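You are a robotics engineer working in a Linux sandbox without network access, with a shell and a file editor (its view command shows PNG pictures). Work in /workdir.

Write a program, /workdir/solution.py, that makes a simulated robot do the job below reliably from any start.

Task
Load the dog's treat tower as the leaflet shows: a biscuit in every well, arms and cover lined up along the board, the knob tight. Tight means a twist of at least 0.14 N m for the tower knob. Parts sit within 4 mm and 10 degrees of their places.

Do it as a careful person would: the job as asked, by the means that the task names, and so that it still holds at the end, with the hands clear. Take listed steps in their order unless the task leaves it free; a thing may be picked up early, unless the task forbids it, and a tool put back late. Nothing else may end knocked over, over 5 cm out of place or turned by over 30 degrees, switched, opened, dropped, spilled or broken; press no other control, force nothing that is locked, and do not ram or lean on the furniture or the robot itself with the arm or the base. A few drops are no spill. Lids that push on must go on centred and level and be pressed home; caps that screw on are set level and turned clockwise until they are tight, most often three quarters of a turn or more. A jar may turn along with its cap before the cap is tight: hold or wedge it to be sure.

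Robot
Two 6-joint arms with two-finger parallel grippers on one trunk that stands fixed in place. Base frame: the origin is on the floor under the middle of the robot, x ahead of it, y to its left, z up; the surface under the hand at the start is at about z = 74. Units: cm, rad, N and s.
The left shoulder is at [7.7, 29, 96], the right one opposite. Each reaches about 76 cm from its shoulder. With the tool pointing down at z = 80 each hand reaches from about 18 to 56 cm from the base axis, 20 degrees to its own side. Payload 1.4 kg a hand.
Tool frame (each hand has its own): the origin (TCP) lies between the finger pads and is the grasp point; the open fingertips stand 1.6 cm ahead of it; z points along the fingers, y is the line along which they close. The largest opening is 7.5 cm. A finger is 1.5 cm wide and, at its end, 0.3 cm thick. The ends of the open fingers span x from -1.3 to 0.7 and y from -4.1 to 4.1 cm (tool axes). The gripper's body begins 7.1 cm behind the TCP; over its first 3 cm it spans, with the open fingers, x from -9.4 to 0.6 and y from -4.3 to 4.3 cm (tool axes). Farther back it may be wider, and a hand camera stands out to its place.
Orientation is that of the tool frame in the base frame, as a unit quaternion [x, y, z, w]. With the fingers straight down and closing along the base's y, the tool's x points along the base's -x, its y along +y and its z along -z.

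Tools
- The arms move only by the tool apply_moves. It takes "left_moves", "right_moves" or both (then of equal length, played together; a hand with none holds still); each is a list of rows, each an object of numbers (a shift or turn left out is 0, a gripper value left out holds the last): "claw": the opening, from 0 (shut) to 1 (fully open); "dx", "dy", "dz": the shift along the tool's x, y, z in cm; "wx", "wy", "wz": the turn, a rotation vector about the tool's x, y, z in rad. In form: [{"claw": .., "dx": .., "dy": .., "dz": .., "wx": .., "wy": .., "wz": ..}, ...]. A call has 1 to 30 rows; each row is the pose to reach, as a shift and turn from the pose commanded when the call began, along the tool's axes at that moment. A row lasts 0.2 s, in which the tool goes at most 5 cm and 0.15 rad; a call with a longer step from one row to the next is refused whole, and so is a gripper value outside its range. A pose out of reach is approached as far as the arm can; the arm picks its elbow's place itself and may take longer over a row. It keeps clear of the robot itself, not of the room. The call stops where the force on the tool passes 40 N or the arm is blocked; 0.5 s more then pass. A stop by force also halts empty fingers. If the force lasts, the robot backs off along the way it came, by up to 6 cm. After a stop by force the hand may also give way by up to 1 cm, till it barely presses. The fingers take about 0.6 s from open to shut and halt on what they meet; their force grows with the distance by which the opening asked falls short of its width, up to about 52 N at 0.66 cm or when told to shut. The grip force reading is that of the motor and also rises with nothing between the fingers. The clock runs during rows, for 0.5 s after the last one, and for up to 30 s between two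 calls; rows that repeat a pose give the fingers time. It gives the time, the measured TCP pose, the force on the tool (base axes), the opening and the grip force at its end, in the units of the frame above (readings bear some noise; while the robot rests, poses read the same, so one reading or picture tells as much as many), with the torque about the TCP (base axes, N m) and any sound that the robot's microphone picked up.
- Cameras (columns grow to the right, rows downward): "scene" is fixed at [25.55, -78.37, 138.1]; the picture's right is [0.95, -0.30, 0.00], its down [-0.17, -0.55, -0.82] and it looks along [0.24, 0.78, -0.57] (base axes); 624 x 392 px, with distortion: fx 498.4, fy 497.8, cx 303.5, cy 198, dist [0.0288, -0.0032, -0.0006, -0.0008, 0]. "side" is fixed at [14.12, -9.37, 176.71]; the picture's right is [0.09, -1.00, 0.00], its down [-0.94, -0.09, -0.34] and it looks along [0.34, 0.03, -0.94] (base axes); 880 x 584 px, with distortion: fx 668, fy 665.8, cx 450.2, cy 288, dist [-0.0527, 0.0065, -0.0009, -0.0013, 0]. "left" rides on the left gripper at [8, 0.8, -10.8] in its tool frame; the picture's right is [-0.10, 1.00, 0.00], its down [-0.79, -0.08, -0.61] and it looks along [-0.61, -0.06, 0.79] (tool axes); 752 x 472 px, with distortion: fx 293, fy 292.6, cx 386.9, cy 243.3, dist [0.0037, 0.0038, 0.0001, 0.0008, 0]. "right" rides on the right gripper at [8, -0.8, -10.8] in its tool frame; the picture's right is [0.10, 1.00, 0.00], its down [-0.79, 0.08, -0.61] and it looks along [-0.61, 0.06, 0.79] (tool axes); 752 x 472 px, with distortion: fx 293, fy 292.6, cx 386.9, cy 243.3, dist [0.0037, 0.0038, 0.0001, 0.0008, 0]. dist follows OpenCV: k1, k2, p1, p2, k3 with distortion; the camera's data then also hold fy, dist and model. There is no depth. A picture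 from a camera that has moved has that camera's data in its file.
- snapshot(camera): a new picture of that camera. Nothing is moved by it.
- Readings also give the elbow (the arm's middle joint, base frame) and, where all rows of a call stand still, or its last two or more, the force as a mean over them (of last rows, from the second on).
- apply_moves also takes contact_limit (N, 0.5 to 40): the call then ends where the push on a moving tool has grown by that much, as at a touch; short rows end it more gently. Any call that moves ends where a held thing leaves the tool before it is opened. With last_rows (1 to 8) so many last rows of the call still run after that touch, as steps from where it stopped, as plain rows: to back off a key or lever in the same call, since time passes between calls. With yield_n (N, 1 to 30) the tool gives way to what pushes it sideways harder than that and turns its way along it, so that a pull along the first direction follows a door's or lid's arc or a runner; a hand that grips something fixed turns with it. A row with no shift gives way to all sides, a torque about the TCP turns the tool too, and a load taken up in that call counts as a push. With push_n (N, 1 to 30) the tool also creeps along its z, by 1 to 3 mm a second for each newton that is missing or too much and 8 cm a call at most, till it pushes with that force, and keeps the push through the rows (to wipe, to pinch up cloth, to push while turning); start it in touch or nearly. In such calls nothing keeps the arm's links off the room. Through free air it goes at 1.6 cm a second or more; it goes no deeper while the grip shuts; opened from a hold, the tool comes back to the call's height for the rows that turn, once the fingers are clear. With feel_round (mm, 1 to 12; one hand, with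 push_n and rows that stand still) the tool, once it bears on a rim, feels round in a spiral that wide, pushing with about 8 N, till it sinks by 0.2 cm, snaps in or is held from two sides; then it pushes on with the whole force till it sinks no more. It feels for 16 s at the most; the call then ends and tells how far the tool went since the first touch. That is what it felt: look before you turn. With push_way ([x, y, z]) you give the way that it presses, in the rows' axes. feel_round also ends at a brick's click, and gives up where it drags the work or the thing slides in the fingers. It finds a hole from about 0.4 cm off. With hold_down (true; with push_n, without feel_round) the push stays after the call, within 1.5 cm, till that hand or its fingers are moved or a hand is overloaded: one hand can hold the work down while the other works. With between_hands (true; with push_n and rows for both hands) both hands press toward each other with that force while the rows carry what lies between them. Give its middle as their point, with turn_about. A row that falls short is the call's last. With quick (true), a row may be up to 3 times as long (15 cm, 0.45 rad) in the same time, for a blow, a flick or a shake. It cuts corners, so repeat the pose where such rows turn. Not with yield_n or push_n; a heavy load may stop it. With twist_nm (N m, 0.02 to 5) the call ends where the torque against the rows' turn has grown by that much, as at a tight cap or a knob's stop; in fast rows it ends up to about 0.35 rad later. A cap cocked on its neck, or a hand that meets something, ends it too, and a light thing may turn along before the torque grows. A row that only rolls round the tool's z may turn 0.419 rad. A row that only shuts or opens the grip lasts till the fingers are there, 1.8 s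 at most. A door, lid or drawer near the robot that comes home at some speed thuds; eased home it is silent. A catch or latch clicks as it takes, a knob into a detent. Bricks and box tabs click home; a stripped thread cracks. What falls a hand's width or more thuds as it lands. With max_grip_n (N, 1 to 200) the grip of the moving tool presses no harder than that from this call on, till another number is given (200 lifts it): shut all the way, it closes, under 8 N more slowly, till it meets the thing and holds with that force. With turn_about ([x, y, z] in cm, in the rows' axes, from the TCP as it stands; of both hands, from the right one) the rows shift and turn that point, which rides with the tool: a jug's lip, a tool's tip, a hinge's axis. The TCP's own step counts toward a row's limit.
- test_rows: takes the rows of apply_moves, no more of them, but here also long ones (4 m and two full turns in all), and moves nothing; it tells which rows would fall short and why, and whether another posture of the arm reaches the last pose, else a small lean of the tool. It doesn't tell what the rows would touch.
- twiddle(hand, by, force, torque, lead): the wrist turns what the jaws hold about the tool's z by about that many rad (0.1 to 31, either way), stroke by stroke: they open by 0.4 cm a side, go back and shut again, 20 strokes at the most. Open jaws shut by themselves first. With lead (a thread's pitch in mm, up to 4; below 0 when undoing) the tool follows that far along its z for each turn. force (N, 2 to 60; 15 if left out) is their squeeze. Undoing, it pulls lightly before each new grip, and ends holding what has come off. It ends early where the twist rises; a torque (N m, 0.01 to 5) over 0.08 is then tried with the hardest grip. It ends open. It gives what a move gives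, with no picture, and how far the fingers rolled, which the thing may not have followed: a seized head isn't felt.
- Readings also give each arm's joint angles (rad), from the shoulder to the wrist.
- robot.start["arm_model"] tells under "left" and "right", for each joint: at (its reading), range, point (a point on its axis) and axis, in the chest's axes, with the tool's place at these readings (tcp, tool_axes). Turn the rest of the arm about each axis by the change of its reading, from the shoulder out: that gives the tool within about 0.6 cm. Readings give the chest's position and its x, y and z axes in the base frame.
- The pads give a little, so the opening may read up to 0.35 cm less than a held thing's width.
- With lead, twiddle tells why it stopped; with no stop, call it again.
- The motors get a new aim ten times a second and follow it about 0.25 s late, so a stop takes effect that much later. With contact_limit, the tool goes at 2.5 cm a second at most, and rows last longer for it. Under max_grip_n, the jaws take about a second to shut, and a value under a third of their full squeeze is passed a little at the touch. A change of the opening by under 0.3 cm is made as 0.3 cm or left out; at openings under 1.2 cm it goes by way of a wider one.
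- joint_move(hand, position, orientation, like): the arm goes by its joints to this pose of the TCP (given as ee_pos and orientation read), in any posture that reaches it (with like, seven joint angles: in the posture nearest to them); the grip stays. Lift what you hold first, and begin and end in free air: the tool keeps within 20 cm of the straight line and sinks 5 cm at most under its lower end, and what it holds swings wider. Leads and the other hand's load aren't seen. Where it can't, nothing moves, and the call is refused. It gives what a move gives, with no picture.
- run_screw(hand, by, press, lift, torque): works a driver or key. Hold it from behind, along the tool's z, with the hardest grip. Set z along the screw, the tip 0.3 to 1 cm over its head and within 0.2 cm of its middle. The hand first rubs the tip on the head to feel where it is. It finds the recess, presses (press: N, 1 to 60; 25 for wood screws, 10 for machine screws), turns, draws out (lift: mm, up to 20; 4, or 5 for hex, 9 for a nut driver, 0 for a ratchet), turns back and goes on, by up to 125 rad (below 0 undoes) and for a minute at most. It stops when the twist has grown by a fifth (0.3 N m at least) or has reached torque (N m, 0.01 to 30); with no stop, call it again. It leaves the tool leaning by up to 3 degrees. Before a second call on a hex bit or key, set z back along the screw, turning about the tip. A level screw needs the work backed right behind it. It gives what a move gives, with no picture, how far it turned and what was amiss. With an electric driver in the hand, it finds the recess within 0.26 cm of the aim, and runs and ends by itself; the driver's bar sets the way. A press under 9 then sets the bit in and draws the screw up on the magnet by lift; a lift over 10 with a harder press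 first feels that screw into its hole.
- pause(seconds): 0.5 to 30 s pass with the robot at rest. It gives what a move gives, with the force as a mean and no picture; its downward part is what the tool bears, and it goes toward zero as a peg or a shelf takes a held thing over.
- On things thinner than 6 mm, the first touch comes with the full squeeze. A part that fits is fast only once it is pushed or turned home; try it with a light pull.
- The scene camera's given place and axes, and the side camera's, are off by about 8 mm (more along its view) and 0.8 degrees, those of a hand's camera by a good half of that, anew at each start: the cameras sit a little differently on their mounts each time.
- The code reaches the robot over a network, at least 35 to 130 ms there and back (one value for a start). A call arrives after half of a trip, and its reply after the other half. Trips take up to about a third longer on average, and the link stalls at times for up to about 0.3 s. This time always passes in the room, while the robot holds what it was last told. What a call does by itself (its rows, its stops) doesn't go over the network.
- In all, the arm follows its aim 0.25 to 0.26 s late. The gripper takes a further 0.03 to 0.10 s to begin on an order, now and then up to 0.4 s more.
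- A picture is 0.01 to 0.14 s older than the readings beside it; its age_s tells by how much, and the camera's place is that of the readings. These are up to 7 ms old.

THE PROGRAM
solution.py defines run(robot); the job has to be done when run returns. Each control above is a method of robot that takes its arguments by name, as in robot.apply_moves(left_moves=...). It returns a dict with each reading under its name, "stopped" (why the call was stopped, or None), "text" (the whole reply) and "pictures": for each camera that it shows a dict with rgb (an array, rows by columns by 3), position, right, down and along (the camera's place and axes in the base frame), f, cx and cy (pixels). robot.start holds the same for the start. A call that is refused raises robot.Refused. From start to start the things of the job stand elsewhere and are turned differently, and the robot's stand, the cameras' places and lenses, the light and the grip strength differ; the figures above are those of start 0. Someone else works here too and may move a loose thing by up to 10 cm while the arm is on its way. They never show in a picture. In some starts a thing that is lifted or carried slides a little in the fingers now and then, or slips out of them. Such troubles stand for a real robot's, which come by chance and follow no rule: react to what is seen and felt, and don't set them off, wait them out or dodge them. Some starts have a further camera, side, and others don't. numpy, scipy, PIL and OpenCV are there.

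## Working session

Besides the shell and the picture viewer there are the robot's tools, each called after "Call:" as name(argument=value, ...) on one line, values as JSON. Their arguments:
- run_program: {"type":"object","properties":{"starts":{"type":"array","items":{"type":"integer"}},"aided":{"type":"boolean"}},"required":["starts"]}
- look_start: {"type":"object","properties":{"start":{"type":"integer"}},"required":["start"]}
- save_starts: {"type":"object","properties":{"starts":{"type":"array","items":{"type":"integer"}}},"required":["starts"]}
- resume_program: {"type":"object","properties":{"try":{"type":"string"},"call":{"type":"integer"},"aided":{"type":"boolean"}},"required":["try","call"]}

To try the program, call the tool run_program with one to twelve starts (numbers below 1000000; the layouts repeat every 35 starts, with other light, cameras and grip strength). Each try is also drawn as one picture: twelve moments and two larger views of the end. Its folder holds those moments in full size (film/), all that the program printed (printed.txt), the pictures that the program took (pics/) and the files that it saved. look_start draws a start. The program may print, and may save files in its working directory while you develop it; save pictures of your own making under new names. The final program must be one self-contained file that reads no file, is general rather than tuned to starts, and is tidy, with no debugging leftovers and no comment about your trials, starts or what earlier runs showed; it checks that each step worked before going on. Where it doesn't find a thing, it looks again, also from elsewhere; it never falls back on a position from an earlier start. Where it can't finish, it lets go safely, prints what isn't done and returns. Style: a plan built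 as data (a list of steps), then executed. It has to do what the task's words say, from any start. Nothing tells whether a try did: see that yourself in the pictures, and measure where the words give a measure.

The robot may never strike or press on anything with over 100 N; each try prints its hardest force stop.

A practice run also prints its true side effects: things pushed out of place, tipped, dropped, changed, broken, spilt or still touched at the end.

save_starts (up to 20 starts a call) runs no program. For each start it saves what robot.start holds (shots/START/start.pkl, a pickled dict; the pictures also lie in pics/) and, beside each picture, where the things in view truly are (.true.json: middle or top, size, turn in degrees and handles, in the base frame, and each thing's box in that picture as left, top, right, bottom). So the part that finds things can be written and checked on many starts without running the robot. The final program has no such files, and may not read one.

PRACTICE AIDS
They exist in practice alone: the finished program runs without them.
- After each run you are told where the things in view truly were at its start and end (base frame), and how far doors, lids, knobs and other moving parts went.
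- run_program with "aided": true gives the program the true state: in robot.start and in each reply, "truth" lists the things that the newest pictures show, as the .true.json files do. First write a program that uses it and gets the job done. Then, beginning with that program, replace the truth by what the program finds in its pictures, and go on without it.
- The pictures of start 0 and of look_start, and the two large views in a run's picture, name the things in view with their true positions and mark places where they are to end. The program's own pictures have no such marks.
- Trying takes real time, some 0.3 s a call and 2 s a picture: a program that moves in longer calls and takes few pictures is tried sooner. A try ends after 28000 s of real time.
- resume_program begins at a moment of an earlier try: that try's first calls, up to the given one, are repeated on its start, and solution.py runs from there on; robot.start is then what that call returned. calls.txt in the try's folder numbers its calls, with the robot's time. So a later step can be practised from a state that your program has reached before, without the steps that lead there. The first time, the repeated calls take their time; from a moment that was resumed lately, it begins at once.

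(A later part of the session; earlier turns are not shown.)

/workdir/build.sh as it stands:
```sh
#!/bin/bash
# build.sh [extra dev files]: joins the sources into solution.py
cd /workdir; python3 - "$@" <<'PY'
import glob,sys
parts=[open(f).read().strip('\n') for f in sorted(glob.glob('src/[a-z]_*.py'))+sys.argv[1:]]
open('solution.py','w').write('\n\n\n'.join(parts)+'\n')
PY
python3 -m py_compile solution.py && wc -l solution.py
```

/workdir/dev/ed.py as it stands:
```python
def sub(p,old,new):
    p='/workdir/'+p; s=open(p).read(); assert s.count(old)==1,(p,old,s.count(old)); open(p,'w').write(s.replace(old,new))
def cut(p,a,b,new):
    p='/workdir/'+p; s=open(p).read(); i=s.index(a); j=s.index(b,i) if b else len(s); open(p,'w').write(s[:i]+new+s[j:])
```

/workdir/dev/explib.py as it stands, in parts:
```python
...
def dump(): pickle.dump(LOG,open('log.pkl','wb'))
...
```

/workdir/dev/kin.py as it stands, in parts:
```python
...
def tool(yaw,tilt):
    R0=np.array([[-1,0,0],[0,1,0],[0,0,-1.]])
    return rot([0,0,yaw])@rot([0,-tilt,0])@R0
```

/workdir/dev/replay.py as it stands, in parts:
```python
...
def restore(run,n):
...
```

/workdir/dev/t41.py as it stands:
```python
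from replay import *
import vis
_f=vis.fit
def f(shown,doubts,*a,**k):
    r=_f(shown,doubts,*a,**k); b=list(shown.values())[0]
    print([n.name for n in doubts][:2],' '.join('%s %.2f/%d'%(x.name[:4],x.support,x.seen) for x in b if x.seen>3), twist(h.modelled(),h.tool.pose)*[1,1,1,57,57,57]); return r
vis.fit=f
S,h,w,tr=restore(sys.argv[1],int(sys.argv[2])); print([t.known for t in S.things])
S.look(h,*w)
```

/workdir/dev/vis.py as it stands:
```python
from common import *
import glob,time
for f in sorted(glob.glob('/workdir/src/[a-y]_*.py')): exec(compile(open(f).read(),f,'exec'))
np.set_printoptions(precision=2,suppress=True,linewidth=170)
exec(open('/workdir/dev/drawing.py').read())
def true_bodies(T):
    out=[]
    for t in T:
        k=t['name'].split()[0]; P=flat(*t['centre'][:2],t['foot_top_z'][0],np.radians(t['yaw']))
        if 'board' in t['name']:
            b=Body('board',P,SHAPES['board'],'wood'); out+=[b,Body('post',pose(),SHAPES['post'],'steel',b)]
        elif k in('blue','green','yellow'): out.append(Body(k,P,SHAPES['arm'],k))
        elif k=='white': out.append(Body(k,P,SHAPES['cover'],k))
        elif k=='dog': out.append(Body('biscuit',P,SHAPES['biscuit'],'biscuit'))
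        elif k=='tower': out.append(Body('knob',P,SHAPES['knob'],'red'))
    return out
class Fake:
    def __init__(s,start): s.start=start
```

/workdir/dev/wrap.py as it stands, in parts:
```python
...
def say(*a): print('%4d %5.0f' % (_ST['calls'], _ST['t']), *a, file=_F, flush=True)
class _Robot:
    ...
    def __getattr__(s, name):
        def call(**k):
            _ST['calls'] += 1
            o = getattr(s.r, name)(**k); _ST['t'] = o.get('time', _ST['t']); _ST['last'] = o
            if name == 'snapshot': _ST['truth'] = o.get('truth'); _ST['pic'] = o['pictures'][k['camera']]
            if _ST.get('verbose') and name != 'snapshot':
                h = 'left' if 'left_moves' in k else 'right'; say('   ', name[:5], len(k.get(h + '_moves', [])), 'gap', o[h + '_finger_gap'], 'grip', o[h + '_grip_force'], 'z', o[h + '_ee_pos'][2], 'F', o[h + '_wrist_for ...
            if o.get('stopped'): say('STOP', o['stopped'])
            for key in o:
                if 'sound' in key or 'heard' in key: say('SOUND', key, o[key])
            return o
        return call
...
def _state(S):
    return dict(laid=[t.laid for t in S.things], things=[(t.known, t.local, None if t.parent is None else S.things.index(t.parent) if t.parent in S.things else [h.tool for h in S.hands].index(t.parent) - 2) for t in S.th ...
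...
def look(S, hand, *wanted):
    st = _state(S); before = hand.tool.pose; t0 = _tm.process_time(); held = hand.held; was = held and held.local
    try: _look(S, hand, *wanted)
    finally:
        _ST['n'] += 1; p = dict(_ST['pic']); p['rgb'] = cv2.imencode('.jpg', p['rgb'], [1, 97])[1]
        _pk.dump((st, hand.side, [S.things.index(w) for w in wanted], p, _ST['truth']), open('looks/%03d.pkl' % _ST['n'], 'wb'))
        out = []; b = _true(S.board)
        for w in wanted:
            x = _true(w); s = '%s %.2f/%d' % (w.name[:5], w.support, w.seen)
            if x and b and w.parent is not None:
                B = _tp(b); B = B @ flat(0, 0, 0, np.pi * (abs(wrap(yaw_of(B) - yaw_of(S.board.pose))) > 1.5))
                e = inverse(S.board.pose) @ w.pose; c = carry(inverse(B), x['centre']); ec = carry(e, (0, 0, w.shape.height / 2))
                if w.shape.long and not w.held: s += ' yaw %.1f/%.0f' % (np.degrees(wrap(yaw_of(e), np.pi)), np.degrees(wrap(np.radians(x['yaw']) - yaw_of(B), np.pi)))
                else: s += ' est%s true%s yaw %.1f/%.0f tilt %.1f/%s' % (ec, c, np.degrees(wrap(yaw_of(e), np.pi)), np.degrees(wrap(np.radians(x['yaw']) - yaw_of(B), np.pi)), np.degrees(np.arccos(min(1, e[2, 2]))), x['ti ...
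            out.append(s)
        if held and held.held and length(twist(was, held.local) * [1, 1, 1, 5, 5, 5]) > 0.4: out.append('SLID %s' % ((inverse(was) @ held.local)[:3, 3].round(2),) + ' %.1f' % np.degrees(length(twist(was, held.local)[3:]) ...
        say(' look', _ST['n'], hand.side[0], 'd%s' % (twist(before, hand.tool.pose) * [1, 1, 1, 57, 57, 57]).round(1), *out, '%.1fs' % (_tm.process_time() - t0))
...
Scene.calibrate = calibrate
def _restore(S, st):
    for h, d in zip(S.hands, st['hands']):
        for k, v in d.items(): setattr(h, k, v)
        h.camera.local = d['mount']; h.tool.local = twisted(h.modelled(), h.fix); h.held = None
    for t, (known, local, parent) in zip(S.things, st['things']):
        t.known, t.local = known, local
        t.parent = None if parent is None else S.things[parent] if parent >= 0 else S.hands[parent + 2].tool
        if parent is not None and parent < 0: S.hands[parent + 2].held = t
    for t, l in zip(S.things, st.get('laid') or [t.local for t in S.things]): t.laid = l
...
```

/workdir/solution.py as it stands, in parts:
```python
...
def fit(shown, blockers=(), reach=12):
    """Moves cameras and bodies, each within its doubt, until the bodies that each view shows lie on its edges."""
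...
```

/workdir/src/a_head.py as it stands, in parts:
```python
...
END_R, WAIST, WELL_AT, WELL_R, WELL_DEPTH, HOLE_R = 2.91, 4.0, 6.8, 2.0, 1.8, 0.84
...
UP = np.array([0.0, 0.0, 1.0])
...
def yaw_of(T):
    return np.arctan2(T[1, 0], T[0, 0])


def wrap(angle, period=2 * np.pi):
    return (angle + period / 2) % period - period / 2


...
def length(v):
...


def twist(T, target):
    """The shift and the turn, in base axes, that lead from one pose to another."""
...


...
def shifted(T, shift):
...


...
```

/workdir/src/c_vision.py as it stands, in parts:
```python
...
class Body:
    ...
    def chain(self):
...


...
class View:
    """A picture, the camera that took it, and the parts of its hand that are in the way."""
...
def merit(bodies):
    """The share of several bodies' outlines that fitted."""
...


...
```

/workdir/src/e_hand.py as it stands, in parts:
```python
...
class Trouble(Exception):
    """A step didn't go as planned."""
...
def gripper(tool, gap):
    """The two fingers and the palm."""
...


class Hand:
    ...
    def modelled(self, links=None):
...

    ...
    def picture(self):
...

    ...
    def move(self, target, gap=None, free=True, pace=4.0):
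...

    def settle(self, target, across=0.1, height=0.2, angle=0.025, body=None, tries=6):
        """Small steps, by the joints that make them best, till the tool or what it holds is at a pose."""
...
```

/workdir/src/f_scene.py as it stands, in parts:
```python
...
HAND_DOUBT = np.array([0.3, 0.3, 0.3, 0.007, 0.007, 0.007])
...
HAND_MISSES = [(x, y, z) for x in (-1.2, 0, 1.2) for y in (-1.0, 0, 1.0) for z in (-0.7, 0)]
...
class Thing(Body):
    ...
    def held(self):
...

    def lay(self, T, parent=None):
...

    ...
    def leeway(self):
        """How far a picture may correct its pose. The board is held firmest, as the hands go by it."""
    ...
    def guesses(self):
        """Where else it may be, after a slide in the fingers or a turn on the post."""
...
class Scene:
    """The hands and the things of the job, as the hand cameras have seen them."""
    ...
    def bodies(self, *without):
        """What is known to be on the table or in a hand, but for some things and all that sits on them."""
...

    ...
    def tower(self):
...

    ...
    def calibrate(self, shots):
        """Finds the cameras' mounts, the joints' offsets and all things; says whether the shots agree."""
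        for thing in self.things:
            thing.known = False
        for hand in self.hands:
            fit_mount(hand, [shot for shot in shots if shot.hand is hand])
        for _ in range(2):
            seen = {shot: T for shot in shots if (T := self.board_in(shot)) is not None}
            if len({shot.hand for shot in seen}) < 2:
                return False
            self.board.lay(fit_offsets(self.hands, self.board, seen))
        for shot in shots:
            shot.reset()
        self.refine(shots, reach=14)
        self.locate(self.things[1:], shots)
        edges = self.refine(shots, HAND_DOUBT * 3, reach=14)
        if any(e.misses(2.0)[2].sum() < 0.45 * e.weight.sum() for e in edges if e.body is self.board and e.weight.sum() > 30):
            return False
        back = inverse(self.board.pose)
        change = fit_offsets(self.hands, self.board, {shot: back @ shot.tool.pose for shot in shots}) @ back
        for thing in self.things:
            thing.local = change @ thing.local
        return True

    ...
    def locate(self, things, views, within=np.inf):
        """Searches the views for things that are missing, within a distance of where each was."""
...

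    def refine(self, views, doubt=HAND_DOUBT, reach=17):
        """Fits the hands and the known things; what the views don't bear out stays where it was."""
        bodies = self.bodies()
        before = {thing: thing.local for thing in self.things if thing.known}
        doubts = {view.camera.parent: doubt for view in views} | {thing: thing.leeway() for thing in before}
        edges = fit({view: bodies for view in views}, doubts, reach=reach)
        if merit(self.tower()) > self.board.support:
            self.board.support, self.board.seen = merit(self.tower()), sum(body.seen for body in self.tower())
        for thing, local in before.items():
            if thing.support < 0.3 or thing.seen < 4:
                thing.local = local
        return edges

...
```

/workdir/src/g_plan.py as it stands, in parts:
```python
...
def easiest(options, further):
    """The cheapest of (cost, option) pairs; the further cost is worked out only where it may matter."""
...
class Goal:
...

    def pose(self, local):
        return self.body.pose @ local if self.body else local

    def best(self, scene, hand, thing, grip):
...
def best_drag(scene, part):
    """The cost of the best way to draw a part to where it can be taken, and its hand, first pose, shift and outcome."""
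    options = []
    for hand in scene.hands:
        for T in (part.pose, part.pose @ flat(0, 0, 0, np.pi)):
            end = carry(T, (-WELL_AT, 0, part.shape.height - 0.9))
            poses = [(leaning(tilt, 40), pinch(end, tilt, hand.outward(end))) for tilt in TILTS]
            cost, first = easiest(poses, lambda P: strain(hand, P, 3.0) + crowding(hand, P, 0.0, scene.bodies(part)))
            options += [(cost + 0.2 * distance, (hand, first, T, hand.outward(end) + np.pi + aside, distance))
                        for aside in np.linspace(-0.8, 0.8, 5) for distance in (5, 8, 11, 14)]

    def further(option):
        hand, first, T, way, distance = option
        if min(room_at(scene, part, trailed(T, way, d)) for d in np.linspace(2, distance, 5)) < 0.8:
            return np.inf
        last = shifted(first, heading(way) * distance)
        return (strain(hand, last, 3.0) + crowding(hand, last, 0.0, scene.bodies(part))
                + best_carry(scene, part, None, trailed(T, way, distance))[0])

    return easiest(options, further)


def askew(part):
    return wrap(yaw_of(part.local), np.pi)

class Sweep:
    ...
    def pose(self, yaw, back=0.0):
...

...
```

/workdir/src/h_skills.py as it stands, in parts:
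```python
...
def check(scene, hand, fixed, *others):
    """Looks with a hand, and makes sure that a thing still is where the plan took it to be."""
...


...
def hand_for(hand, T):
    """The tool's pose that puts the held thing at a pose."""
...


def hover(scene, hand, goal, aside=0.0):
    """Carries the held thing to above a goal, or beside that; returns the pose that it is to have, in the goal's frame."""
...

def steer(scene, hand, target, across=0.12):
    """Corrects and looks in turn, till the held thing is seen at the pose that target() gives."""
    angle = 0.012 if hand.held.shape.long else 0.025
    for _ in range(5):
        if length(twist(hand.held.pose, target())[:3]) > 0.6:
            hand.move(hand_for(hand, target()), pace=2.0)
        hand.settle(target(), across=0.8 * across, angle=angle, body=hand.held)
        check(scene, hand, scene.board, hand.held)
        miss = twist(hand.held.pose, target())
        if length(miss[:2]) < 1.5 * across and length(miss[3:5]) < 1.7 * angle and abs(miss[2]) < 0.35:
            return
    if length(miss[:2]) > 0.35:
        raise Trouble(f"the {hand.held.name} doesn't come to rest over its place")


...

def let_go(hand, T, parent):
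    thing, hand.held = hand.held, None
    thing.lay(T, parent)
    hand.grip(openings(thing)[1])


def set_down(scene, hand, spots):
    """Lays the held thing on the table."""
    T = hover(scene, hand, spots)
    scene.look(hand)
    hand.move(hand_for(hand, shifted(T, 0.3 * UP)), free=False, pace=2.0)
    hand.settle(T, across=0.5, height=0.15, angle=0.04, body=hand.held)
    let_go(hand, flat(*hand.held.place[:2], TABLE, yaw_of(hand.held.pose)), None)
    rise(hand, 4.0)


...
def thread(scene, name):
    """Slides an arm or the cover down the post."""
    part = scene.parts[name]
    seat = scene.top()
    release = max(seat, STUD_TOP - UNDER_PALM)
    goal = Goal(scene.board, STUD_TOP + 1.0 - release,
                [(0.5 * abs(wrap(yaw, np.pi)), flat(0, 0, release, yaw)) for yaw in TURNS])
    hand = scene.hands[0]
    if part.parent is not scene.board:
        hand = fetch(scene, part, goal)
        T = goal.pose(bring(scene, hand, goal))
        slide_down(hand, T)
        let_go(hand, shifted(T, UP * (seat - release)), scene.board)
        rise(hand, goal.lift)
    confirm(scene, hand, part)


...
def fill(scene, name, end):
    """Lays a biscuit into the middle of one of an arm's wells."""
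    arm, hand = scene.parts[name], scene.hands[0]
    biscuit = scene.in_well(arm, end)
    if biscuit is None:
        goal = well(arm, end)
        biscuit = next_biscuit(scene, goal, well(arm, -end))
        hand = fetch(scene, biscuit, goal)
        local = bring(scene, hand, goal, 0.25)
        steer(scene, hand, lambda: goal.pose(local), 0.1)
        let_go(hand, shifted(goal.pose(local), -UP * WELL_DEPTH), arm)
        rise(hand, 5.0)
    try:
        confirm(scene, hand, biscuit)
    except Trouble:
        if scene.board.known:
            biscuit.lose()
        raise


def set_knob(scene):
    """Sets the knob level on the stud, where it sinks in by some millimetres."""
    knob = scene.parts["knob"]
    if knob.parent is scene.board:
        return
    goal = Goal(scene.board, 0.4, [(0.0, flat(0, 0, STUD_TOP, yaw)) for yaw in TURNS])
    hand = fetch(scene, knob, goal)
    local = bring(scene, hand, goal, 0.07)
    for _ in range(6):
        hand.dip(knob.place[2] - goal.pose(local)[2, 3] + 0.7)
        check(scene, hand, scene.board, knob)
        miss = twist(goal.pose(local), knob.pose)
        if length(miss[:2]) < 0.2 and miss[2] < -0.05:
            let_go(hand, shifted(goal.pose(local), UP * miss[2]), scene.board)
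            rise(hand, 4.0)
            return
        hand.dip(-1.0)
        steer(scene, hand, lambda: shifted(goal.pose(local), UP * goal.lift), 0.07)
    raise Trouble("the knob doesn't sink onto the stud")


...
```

View /workdir/dev/a.png

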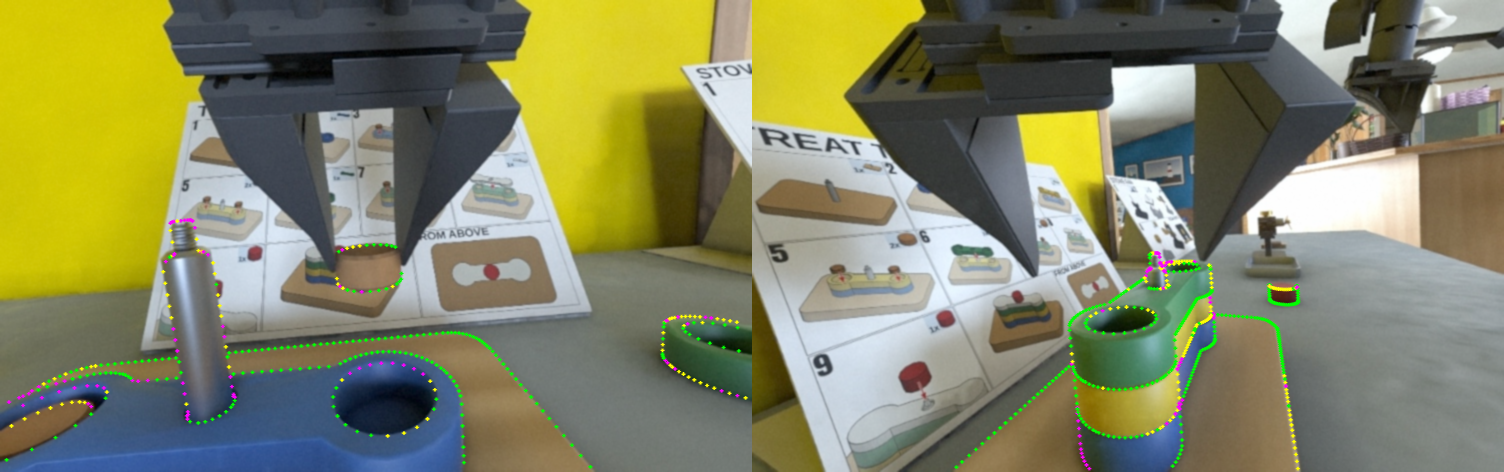

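```bash
cd /workdir/dev && python3 t41.py 037_start6 17 2>&1 | cut -c1-150 | sed -n '15,21p'; grep -h " look \(1[0-4]\) " ../runs/037_start6/log.txt | cut -c1-150; python3 - <<'E'
import sys; sys.argv=['x']
from replay import *
S,h,w,tr=restore('037_start6',17); print(np.degrees(yaw_of(S.parts['blue arm'].local)), [ (x['centre'],x['yaw']) for x in tr if x['name'].startswith('blue')])
E
```

```text
['tool'] boar 0.67/73 post 0.04/41 blue 0.08/105 [ 1.83 -0.48 -0.77  0.72 -0.1  -0.34]
['tool'] boar 0.45/77 post 0.08/41 blue 0.09/110 [ 1.11 -0.71 -0.24  0.74  0.59 -0.26]
['tool'] boar 0.75/76 post 0.21/41 blue 0.12/111 [ 1.15 -0.06 -0.27  0.48  0.54 -0.67]
['tool'] boar 0.75/76 post 0.21/41 blue 0.12/111 [ 1.14 -0.07 -0.26  0.51  0.57 -0.61]
['tool'] boar 0.30/76 post 0.09/41 blue 0.09/118 [ 0.99  0.65 -0.34 -0.04 -0.59  0.02]
['tool'] boar 0.35/80 post 0.08/41 blue 0.08/112 [ 0.79  0.54  0.16 -0.63  0.2  -0.43]
['tool', 'board'] boar 0.77/85 blue 0.20/112 gree 0.52/44 bisc 0.71/8 bisc 0.64/20 post 0.19/41 [ 1.08 -0.13 -0.25  0.56  0.57 -0.85]
  71   159  look 10 l d[ 0.2  0.1 -0.  -0.   1.1 -0.2] board 0.82/209 biscu 0.60/20 est[ 6.83 -0.97 10.41] true[ 6.79 -0.92 10.3 ] yaw 33.8/-25 tilt 1
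  79   171  look 11 l d[ 0.1  0.1 -0.   0.1 -0.1  0.1] board 0.68/202 biscu 0.67/20 est[ 6.81 -0.72  7.83] true[ 6.89 -0.62  7.8 ] yaw 38.2/-21 tilt 0
  83   176  look 12 l d[-0.   0.  -0.   0.1 -0.1 -0. ] board 0.68/199 biscu 0.65/20 est[ 6.89 -0.27  7.73] true[ 6.8  -0.32  7.6 ] yaw 37.8/-21 tilt 0
  86   179  look 13 l d[-0.  -0.1  0.  -0.1 -0.3 -0. ] board 0.66/192 biscu 0.66/20 est[ 6.9  -0.13  6.48] true[ 6.8  -0.22  6.4 ] yaw 38.5/-20 tilt 0
  89   183  look 14 l d[ 0.1  0.1 -0.1 -0.2  0.5  0. ] board 0.73/214 biscu 0.83/17 est[ 6.85 -0.28  4.63] true[ 6.8  -0.22  4.5 ] yaw 38.0/-20 tilt 0
11.99826577580721 [([61.3, 8.8, 78.4], 89.0)]
```

```bash
cd /workdir/dev && cat > x.py <<'E'
from ed import *
S='src/f_scene.py'
cut(S,'    def refine(self',None,'''    def refine(self, views, aimed_at=(), doubt=HAND_DOUBT, reach=17):
        """Fits the hands and the known things. Only what the views are aimed at, and bear out, keeps its new pose."""
        before = {thing: thing.local for thing in self.things if thing.known}
        doubts = {view.camera.parent: doubt for view in views} | {thing: thing.leeway() for thing in before}
        edges = fit({view: self.bodies() for view in views}, doubts, reach=reach)
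        if merit(self.tower()) > self.board.support:
            self.board.support, self.board.seen = merit(self.tower()), sum(body.seen for body in self.tower())
        for thing, local in before.items():
            if thing.support < 0.3 or thing.seen < 4 or not set(aimed_at) & set(thing.chain()):
                thing.local = local
        return edges

    def reconsider(self, view, node, doubt, guesses, bodies):
        """Tries other poses for a hand or a thing, and keeps the one with which some bodies fit best."""
        best, most = node.local, merit(bodies) + 0.05
        for node.local in guesses:
            fit({view: bodies}, {node: doubt}, self.bodies())
            if merit(bodies) > most and sum(body.seen for body in bodies) > 8:
                best, most = node.local, merit(bodies)
        node.local = best

    def look(self, hand, *wanted):
        """Corrects a hand and the wanted things from a picture, and searches it for what has been moved."""
        view, start = View(hand.picture(), hand.camera, gripper(hand.tool, hand.gap)), hand.tool.local
        if hand.held in self.biscuits:
            hand.held.local = hand.held.laid
        self.refine([view], wanted)
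        if self.board in wanted and self.board.known and merit(self.tower()) < 0.55:
            self.reconsider(view, hand.tool, HAND_DOUBT, [shifted(start, miss) for miss in HAND_MISSES], self.tower())
            self.refine([view], wanted)
        odd = [thing for thing in self.things if thing.parent is None and (
            thing in wanted and not (thing.known and thing.support > 0.55)
            or thing.known and thing.seen > 12 and thing.support < 0.25)]
        if odd:
            hand.tool.local = start if self.board in odd else hand.tool.local
            for thing in odd:
                local, support = thing.local, thing.support * thing.known
                self.locate([thing], [view], within=13.0)
                if support > max(0.35, thing.support * thing.known):
                    thing.lay(local)
            self.refine([view], wanted)
        for thing in wanted:
            if thing.parent and self.board.known and thing.support < 0.42 and thing.seen > 8:
                self.reconsider(view, thing, thing.leeway(), thing.guesses(), [thing])
                self.refine([view], wanted)
        hand.fix = twist(hand.modelled(), hand.tool.pose)
        for thing in wanted:
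            felt = thing is hand.held and thing.kind == "biscuit" and hand.squeeze > 0.6
            if not thing.known or thing.support < 0.3 and not felt:
                thing.known = thing.parent is not None and not thing.held
                raise Trouble(f"the {thing.name} isn't where it was")
''')
sub(S,"        self.refine(shots, reach=14)\n","        self.refine(shots, self.things, reach=14)\n")
sub(S,"self.refine(shots, HAND_DOUBT * 3, reach=14)","self.refine(shots, self.things, HAND_DOUBT * 3, reach=14)")
sub(S,"hand.tool.local = start if self.board in odd else hand.tool.local","hand.tool.local = start if set(odd) & set(wanted) else hand.tool.local")
K='src/h_skills.py'
cut(K,'def steer(scene','def let_go','''def steer(scene, hand, goal, local, lift, across):
    """Corrects and looks in turn, till the held thing is seen so high above its pose at a goal."""
    angle = 0.012 if hand.held.shape.long else 0.025
    for _ in range(5):
        if length(twist(hand.held.pose, goal.pose(local, lift))[:3]) > 0.6:
            hand.move(hand_for(hand, goal.pose(local, lift)), pace=2.0)
        hand.settle(goal.pose(local, lift), across=0.8 * across, angle=angle, body=hand.held)
        check(scene, hand, scene.board, goal.body, hand.held)
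        miss = twist(hand.held.pose, goal.pose(local, lift))
        if length(miss[:2]) < 1.5 * across and length(miss[3:5]) < 1.7 * angle and abs(miss[2]) < 0.35:
            return
    if length(miss[:2]) > 0.35:
        raise Trouble(f"the {hand.held.name} doesn't come to rest over its place")


def bring(scene, hand, goal, across):
    """Brings the held thing exactly above its goal; returns the pose that it is to have there.

    A long part hides what lies under it, so the first look is taken from the side.
    """
    local = hover(scene, hand, goal, 9.0 * hand.held.shape.long)
    check(scene, hand, scene.board, goal.body, hand.held)
    steer(scene, hand, goal, local, goal.lift, across)
    return local


''')
sub(K,"goal.pose(bring(scene, hand, goal))","goal.pose(bring(scene, hand, goal, 0.12))")
sub(K,"steer(scene, hand, lambda: goal.pose(local), 0.1)","steer(scene, hand, goal, local, 0.0, 0.1)")
sub(K,"let_go(hand, shifted(goal.pose(local), -UP * WELL_DEPTH), arm)","let_go(hand, goal.pose(local, -WELL_DEPTH), arm)")
sub(K,"let_go(hand, shifted(goal.pose(local), UP * miss[2]), scene.board)","let_go(hand, goal.pose(local, miss[2]), scene.board)")
sub(K,"steer(scene, hand, lambda: shifted(goal.pose(local), UP * goal.lift), 0.07)","steer(scene, hand, goal, local, goal.lift, 0.07)")
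sub(K,"    scene.look(hand)\n    hand.move(hand_for(hand, shifted(T, 0.3","    scene.look(hand)\n    hand.move(hand_for(hand, shifted(T, 0.3")
P='src/g_plan.py'
sub(P,'''    def pose(self, local):
        return self.body.pose @ local if self.body else local
''','''    def pose(self, local, lift=0.0):
        return shifted(self.body.pose @ local if self.body else local, UP * lift)
''')
sub(P,'''    return easiest(options, further)



class Stroke''','''    return easiest(options, further)


class Stroke''')
sub('dev/wrap.py',"        for w in wanted:\n","        for w in dict.fromkeys(wanted):\n")
E
python3 x.py; grep -n "fell short" -B8 -A6 ../runs/037_start2/log.txt | cut -c1-170; cat kinsim.py | head -80
```

```text
156- 451   830  look 95 r d[-0.1 -0.  -0.1 -0.  -0.   0. ] knob 0.80/43 0.2s
157- 453   833  look 96 r d[-0.  -0.1 -0.2  0.9 -0.2  0. ] knob 0.88/42 0.2s
158- 457   838   gap 3.86 59.2
159- 459   844  look 97 r d[ 0.1  0.1 -0.2 -0.5  0.6  0.1] board 0.62/224 knob 0.88/33 est[ 0.57 -0.2  16.28] true[ 0.7  -0.09 16.3 ] yaw 62.2/54 tilt 0.9/0 0.3s
160- 465   851  look 98 r d[ 0.  -0.   0.1  0.1  0.6 -0. ] board 0.61/262 knob 0.85/33 est[ 0.01  0.07 14.42] true[-0.   0.1 14.2] yaw 61.3/62 tilt 3.2/5 0.3s
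161- 472   860  look 99 r d[ 0.  -0.   0.   0.1  0.2 -0. ] board 0.62/250 knob 0.85/33 est[-0.08 -0.13 14.48] true[ 0.  -0.1 14.3] yaw 58.3/59 tilt 2.3/3 0.3s
162- 479   869  look 100 r d[ 0.  -0.  -0.1  0.2  0.  -0. ] board 0.64/258 knob 0.84/32 est[ 0.01 -0.06 14.41] true[ 0.   0.  14.3] yaw 58.1/59 tilt 2.4/3 0.3s
163- 481   871  look 101 r d[ 0.  -0.   0.2  0.1 -0.2 -0. ] board 0.65/267 knob 0.88/33 est[-0.06 -0.17 13.91] true[ 0.   0.  13.8] yaw 57.6/58 tilt 1.4/0 0.3s
164: 482   873 TROUBLE the right hand fell short
165- 482   873 STEP tighten
166- 486   882  look 102 r d[-0.   0.  -0.   0.  -0.2  0. ] board 0.92/149 knob 0.71/44 est[ 0.    0.   13.86] true[ 0.   0.  13.8] yaw 57.8/59 tilt 0.0/0 0.3s
167- 488   884  look 103 r d[ 0.   0.  -0.   0.   0.2 -0. ] board 0.90/190 knob 0.80/44 est[ 0.    0.   13.89] true[ 0.   0.  13.8] yaw 57.1/59 tilt 0.0/0 0.3s
168- 499   902  stroke r [40. 90.] left 0.86 M -0.01 0.03 0.05
169- 501   908  look 104 r d[ 0.  -0.  -0.  -0.1  0.  -0. ] board 0.90/192 knob 0.73/44 est[ 0.    0.   13.85] true[ 0.   0.  13.8] yaw 56.8/-31 tilt 0.0/0 0.2s
170- 510   924  stroke r [40. 90.] left 0.83 M 0.02 0.04 0.07
# kinematic dry run: exact robot, no vision
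from vis import *
import sys,vis
exec(compile(open('/workdir/src/z_main.py').read(),'z_main','exec'),vis.__dict__); PLAN=vis.PLAN
NOTE=[]
def run_(self,path,gap=None,free=True):
    if gap is not None: self.gap=gap
    for q in path:
        self.links=self.motors=q; self.tool.local=self.modelled()
        r=self.chain.room(q); ST['room']=min(ST['room'],r); ST['rows']+=1
        f,rest=(carry(self.tool.pose,p) for p in gripper_points(round(self.gap,1),self.sign))
        ST['clear']=min(ST['clear'],clearance(rest,S.bodies(self.held)))
        ST['post']=min(ST['post'],clearance(f,[S.post])); ST['body']=min(ST['body'],body_gap(self,self.tool.pose,round(self.gap,1)))
def grip_(self,gap,force=200):
    t=min(S.things[1:],key=lambda t:length(t.place-self.tool.place)); w=WIDTHS[t.kind] if length(t.place-self.tool.place)<3 else 0
    self.gap=max(gap,w-0.05); self.squeeze=5*(gap<w)
Hand.run=run_; Hand.grip=grip_; Hand.synchronise=lambda s:setattr(s,'adrift',False); Hand.settle=lambda s,*a,**k:True
Scene.look=lambda s,*a:None
def hook(name,note):
    f=getattr(vis,name)
    def g(*a): NOTE.append(note(*a)); return f(*a)
    setattr(vis,name,g)
hook('take',lambda s,t,h,grip,*a:'%s%s%d'%(t.name[:2],h.side[0].upper(),round(np.degrees(np.arccos(-grip[2,2])))))
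hook('come_down',lambda s,w,l:'(none)' if w is None else '(%s%s%d/%d)'%('p' if w.way else 'g%d'%len(l),w.hand.side[0].upper(),round(np.degrees(w.tilt)),round(np.degrees(w.end-w.start))))
hook('set_down',lambda *a:'DOWN')
for n in ('drag',):
    if hasattr(vis,n): hook(n,lambda *a,n=n:n.upper())
def setup(n,dx=0,dy=0):
    global S,ST
    S=Scene(Fake(load(n))); ST=dict(room=9,clear=9,post=9,body=9,rows=0); NOTE.clear()
    B=[b for b in true_bodies(truth(n)) if b.name!='post']
    for t in S.things:
        b=next((b for b in B if b.colour==t.colour),None)
        if b: B.remove(b); t.lay(b.pose)
    S.board.local=shifted(S.board.local,np.array([dx,dy,0])); return S
if __name__=='__main__':
  for n in map(int,sys.argv[1:]):
    setup(n); t0=time.time()
    for st in PLAN[1:]:
        try: st[0](S,*st[1:])
        except Trouble as e: NOTE.append('!! '+str(e)); break
    print(n,' '.join(NOTE),'|',' '.join('%s %.2f'%kv for kv in ST.items()),'t%.0f'%(time.time()-t0),flush=True)
```

```bash
cd /workdir/dev && sed -i 's/try: st\[0\](S,\*st\[1:\])/try: st[1](S,*st[2:])/; s/^Scene.look=.*/Scene.look=lambda s,*a:None\nvis.turn_knob=lambda *a:True\nHand.dip=lambda s,d:s.run([s.angles(shifted(s.tool.pose,-UP*(d-0.4*(d>0))))])/' kinsim.py && python3 - <<'E'
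from ed import *
sub('dev/wrap.py',"            if o.get('stopped'): say('STOP', o['stopped'])\n","            if o.get('stopped'): say('STOP', o['stopped'])\n            if 'out of reach' in o.get('text', ''): say('SHORT', o['text'][:300].replace('\\n', ' '))\n")
E
(timeout 560 python3 kinsim.py $(seq 0 2 34) > k1.txt 2>&1 & timeout 560 python3 kinsim.py $(seq 1 2 33) > k2.txt 2>&1; wait); sort -n k1.txt k2.txt | awk -F'|' '{n=split($1,a," "); s=a[1]; for(i=2;i<=n;i++) if(a[i]~/DOWN|DRAG|!!|none/) s=s" "a[i]; if($1~/!!/) s=$1; print s,"|",$2}'
```

```text
0 |  room 0.05 clear 1.43 post 1.21 body 4.71 rows 1359.00 t15
1 |  room 0.11 clear 1.36 post 1.21 body 2.07 rows 1201.00 t16
2 |  room 0.02 clear 0.97 post 1.21 body 4.26 rows 1247.00 t13
3 |  room 0.04 clear 0.96 post 1.21 body 3.68 rows 1375.00 t14
4 |  room 0.10 clear 1.43 post 1.19 body 2.36 rows 1320.00 t16
5 DOWN |  room 0.11 clear 0.97 post 1.21 body 1.50 rows 1386.00 t26
6 DRAG |  room 0.11 clear 1.59 post 1.21 body 3.06 rows 1351.00 t15
7 |  room 0.07 clear 1.59 post 1.19 body 5.25 rows 1335.00 t14
8 |  room 0.14 clear 1.43 post 1.20 body 3.67 rows 1381.00 t15
9 |  room 0.18 clear 1.36 post 1.20 body 4.46 rows 1243.00 t14
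10 |  room 0.03 clear 1.43 post 1.20 body 5.12 rows 1377.00 t15
11 |  room 0.14 clear 1.42 post 1.19 body 4.50 rows 1415.00 t15
12 |  room 0.06 clear 1.42 post 1.19 body 5.40 rows 1418.00 t15
13 |  room 0.04 clear 1.42 post 1.21 body 4.11 rows 1357.00 t16
14 |  room 0.06 clear 1.36 post 1.20 body 4.71 rows 1322.00 t17
15 |  room 0.02 clear 1.43 post 1.21 body 2.49 rows 1407.00 t16
16 |  room 0.07 clear 1.44 post 1.20 body 1.75 rows 1383.00 t18
17 |  room 0.06 clear 1.42 post 1.20 body 1.77 rows 1408.00 t18
18 |  room 0.03 clear 1.43 post 1.20 body 5.60 rows 1408.00 t16
19 DRAG |  room 0.08 clear 1.42 post 1.20 body 1.77 rows 1379.00 t22
20 |  room 0.15 clear 1.42 post 1.20 body 4.18 rows 1376.00 t16
21 |  room 0.03 clear 1.43 post 1.21 body 3.68 rows 1368.00 t17
22 |  room 0.10 clear 1.36 post 1.20 body 3.63 rows 1287.00 t16
23 DOWN DOWN |  room 0.04 clear 1.43 post 1.21 body 3.15 rows 1471.00 t97
24 |  room 0.06 clear 1.58 post 1.19 body 3.04 rows 1370.00 t17
25 |  room 0.12 clear 1.42 post 1.20 body 5.65 rows 1413.00 t14
26 |  room 0.16 clear 1.44 post 1.20 body 1.75 rows 1448.00 t17
27 DRAG |  room 0.07 clear 1.44 post 1.21 body 5.63 rows 1466.00 t15
28 |  room 0.04 clear 1.43 post 1.20 body 5.56 rows 1341.00 t15
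29 |  room 0.09 clear 0.95 post 1.20 body 5.16 rows 1263.00 t12
30 |  room 0.08 clear 0.96 post 1.20 body 2.06 rows 1370.00 t15
31 DRAG |  room 0.07 clear 1.41 post 1.21 body 3.86 rows 1375.00 t12
32 |  room 0.04 clear 0.97 post 1.21 body 5.17 rows 1167.00 t13
33 |  room 0.12 clear 0.96 post 1.20 body 2.52 rows 1418.00 t13
34 |  room 0.02 clear 1.59 post 1.20 body 5.24 rows 1353.00 t14
```

```bash
cd /workdir/dev && python3 - <<'E'
from ed import *
sub('dev/wrap.py',"def _restore(S, st):",'''_locate = Scene.locate
def locate(S, things, views, **k):
    many = len(views) > 1 and len(things) < 11; st = _state(S)
    if many: _pk.dump((st, [(s.hand.side, s.links, s.gap, dict(s.picture, rgb=cv2.imencode('.jpg', s.picture['rgb'], [1, 97])[1])) for s in views]), open('tour_%04d.pkl' % _ST['calls'], 'wb'))
    _locate(S, things, views, **k)
    for t, (known, local, _) in zip(S.things, st['things']):
        if t in things and len(things) < 11 and (many or not t.known or length(t.place - local[:3, 3]) > 1): say(' locate', t.name, len(views), 'from', local[:3, 3], 'to', t.known and t.place, t.parent and t.parent.name, '%.2f' % t.support)
Scene.locate = locate
def _restore(S, st):''')
E
cd .. && ./build.sh dev/wrap.py
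```

```text
1911 solution.py
```

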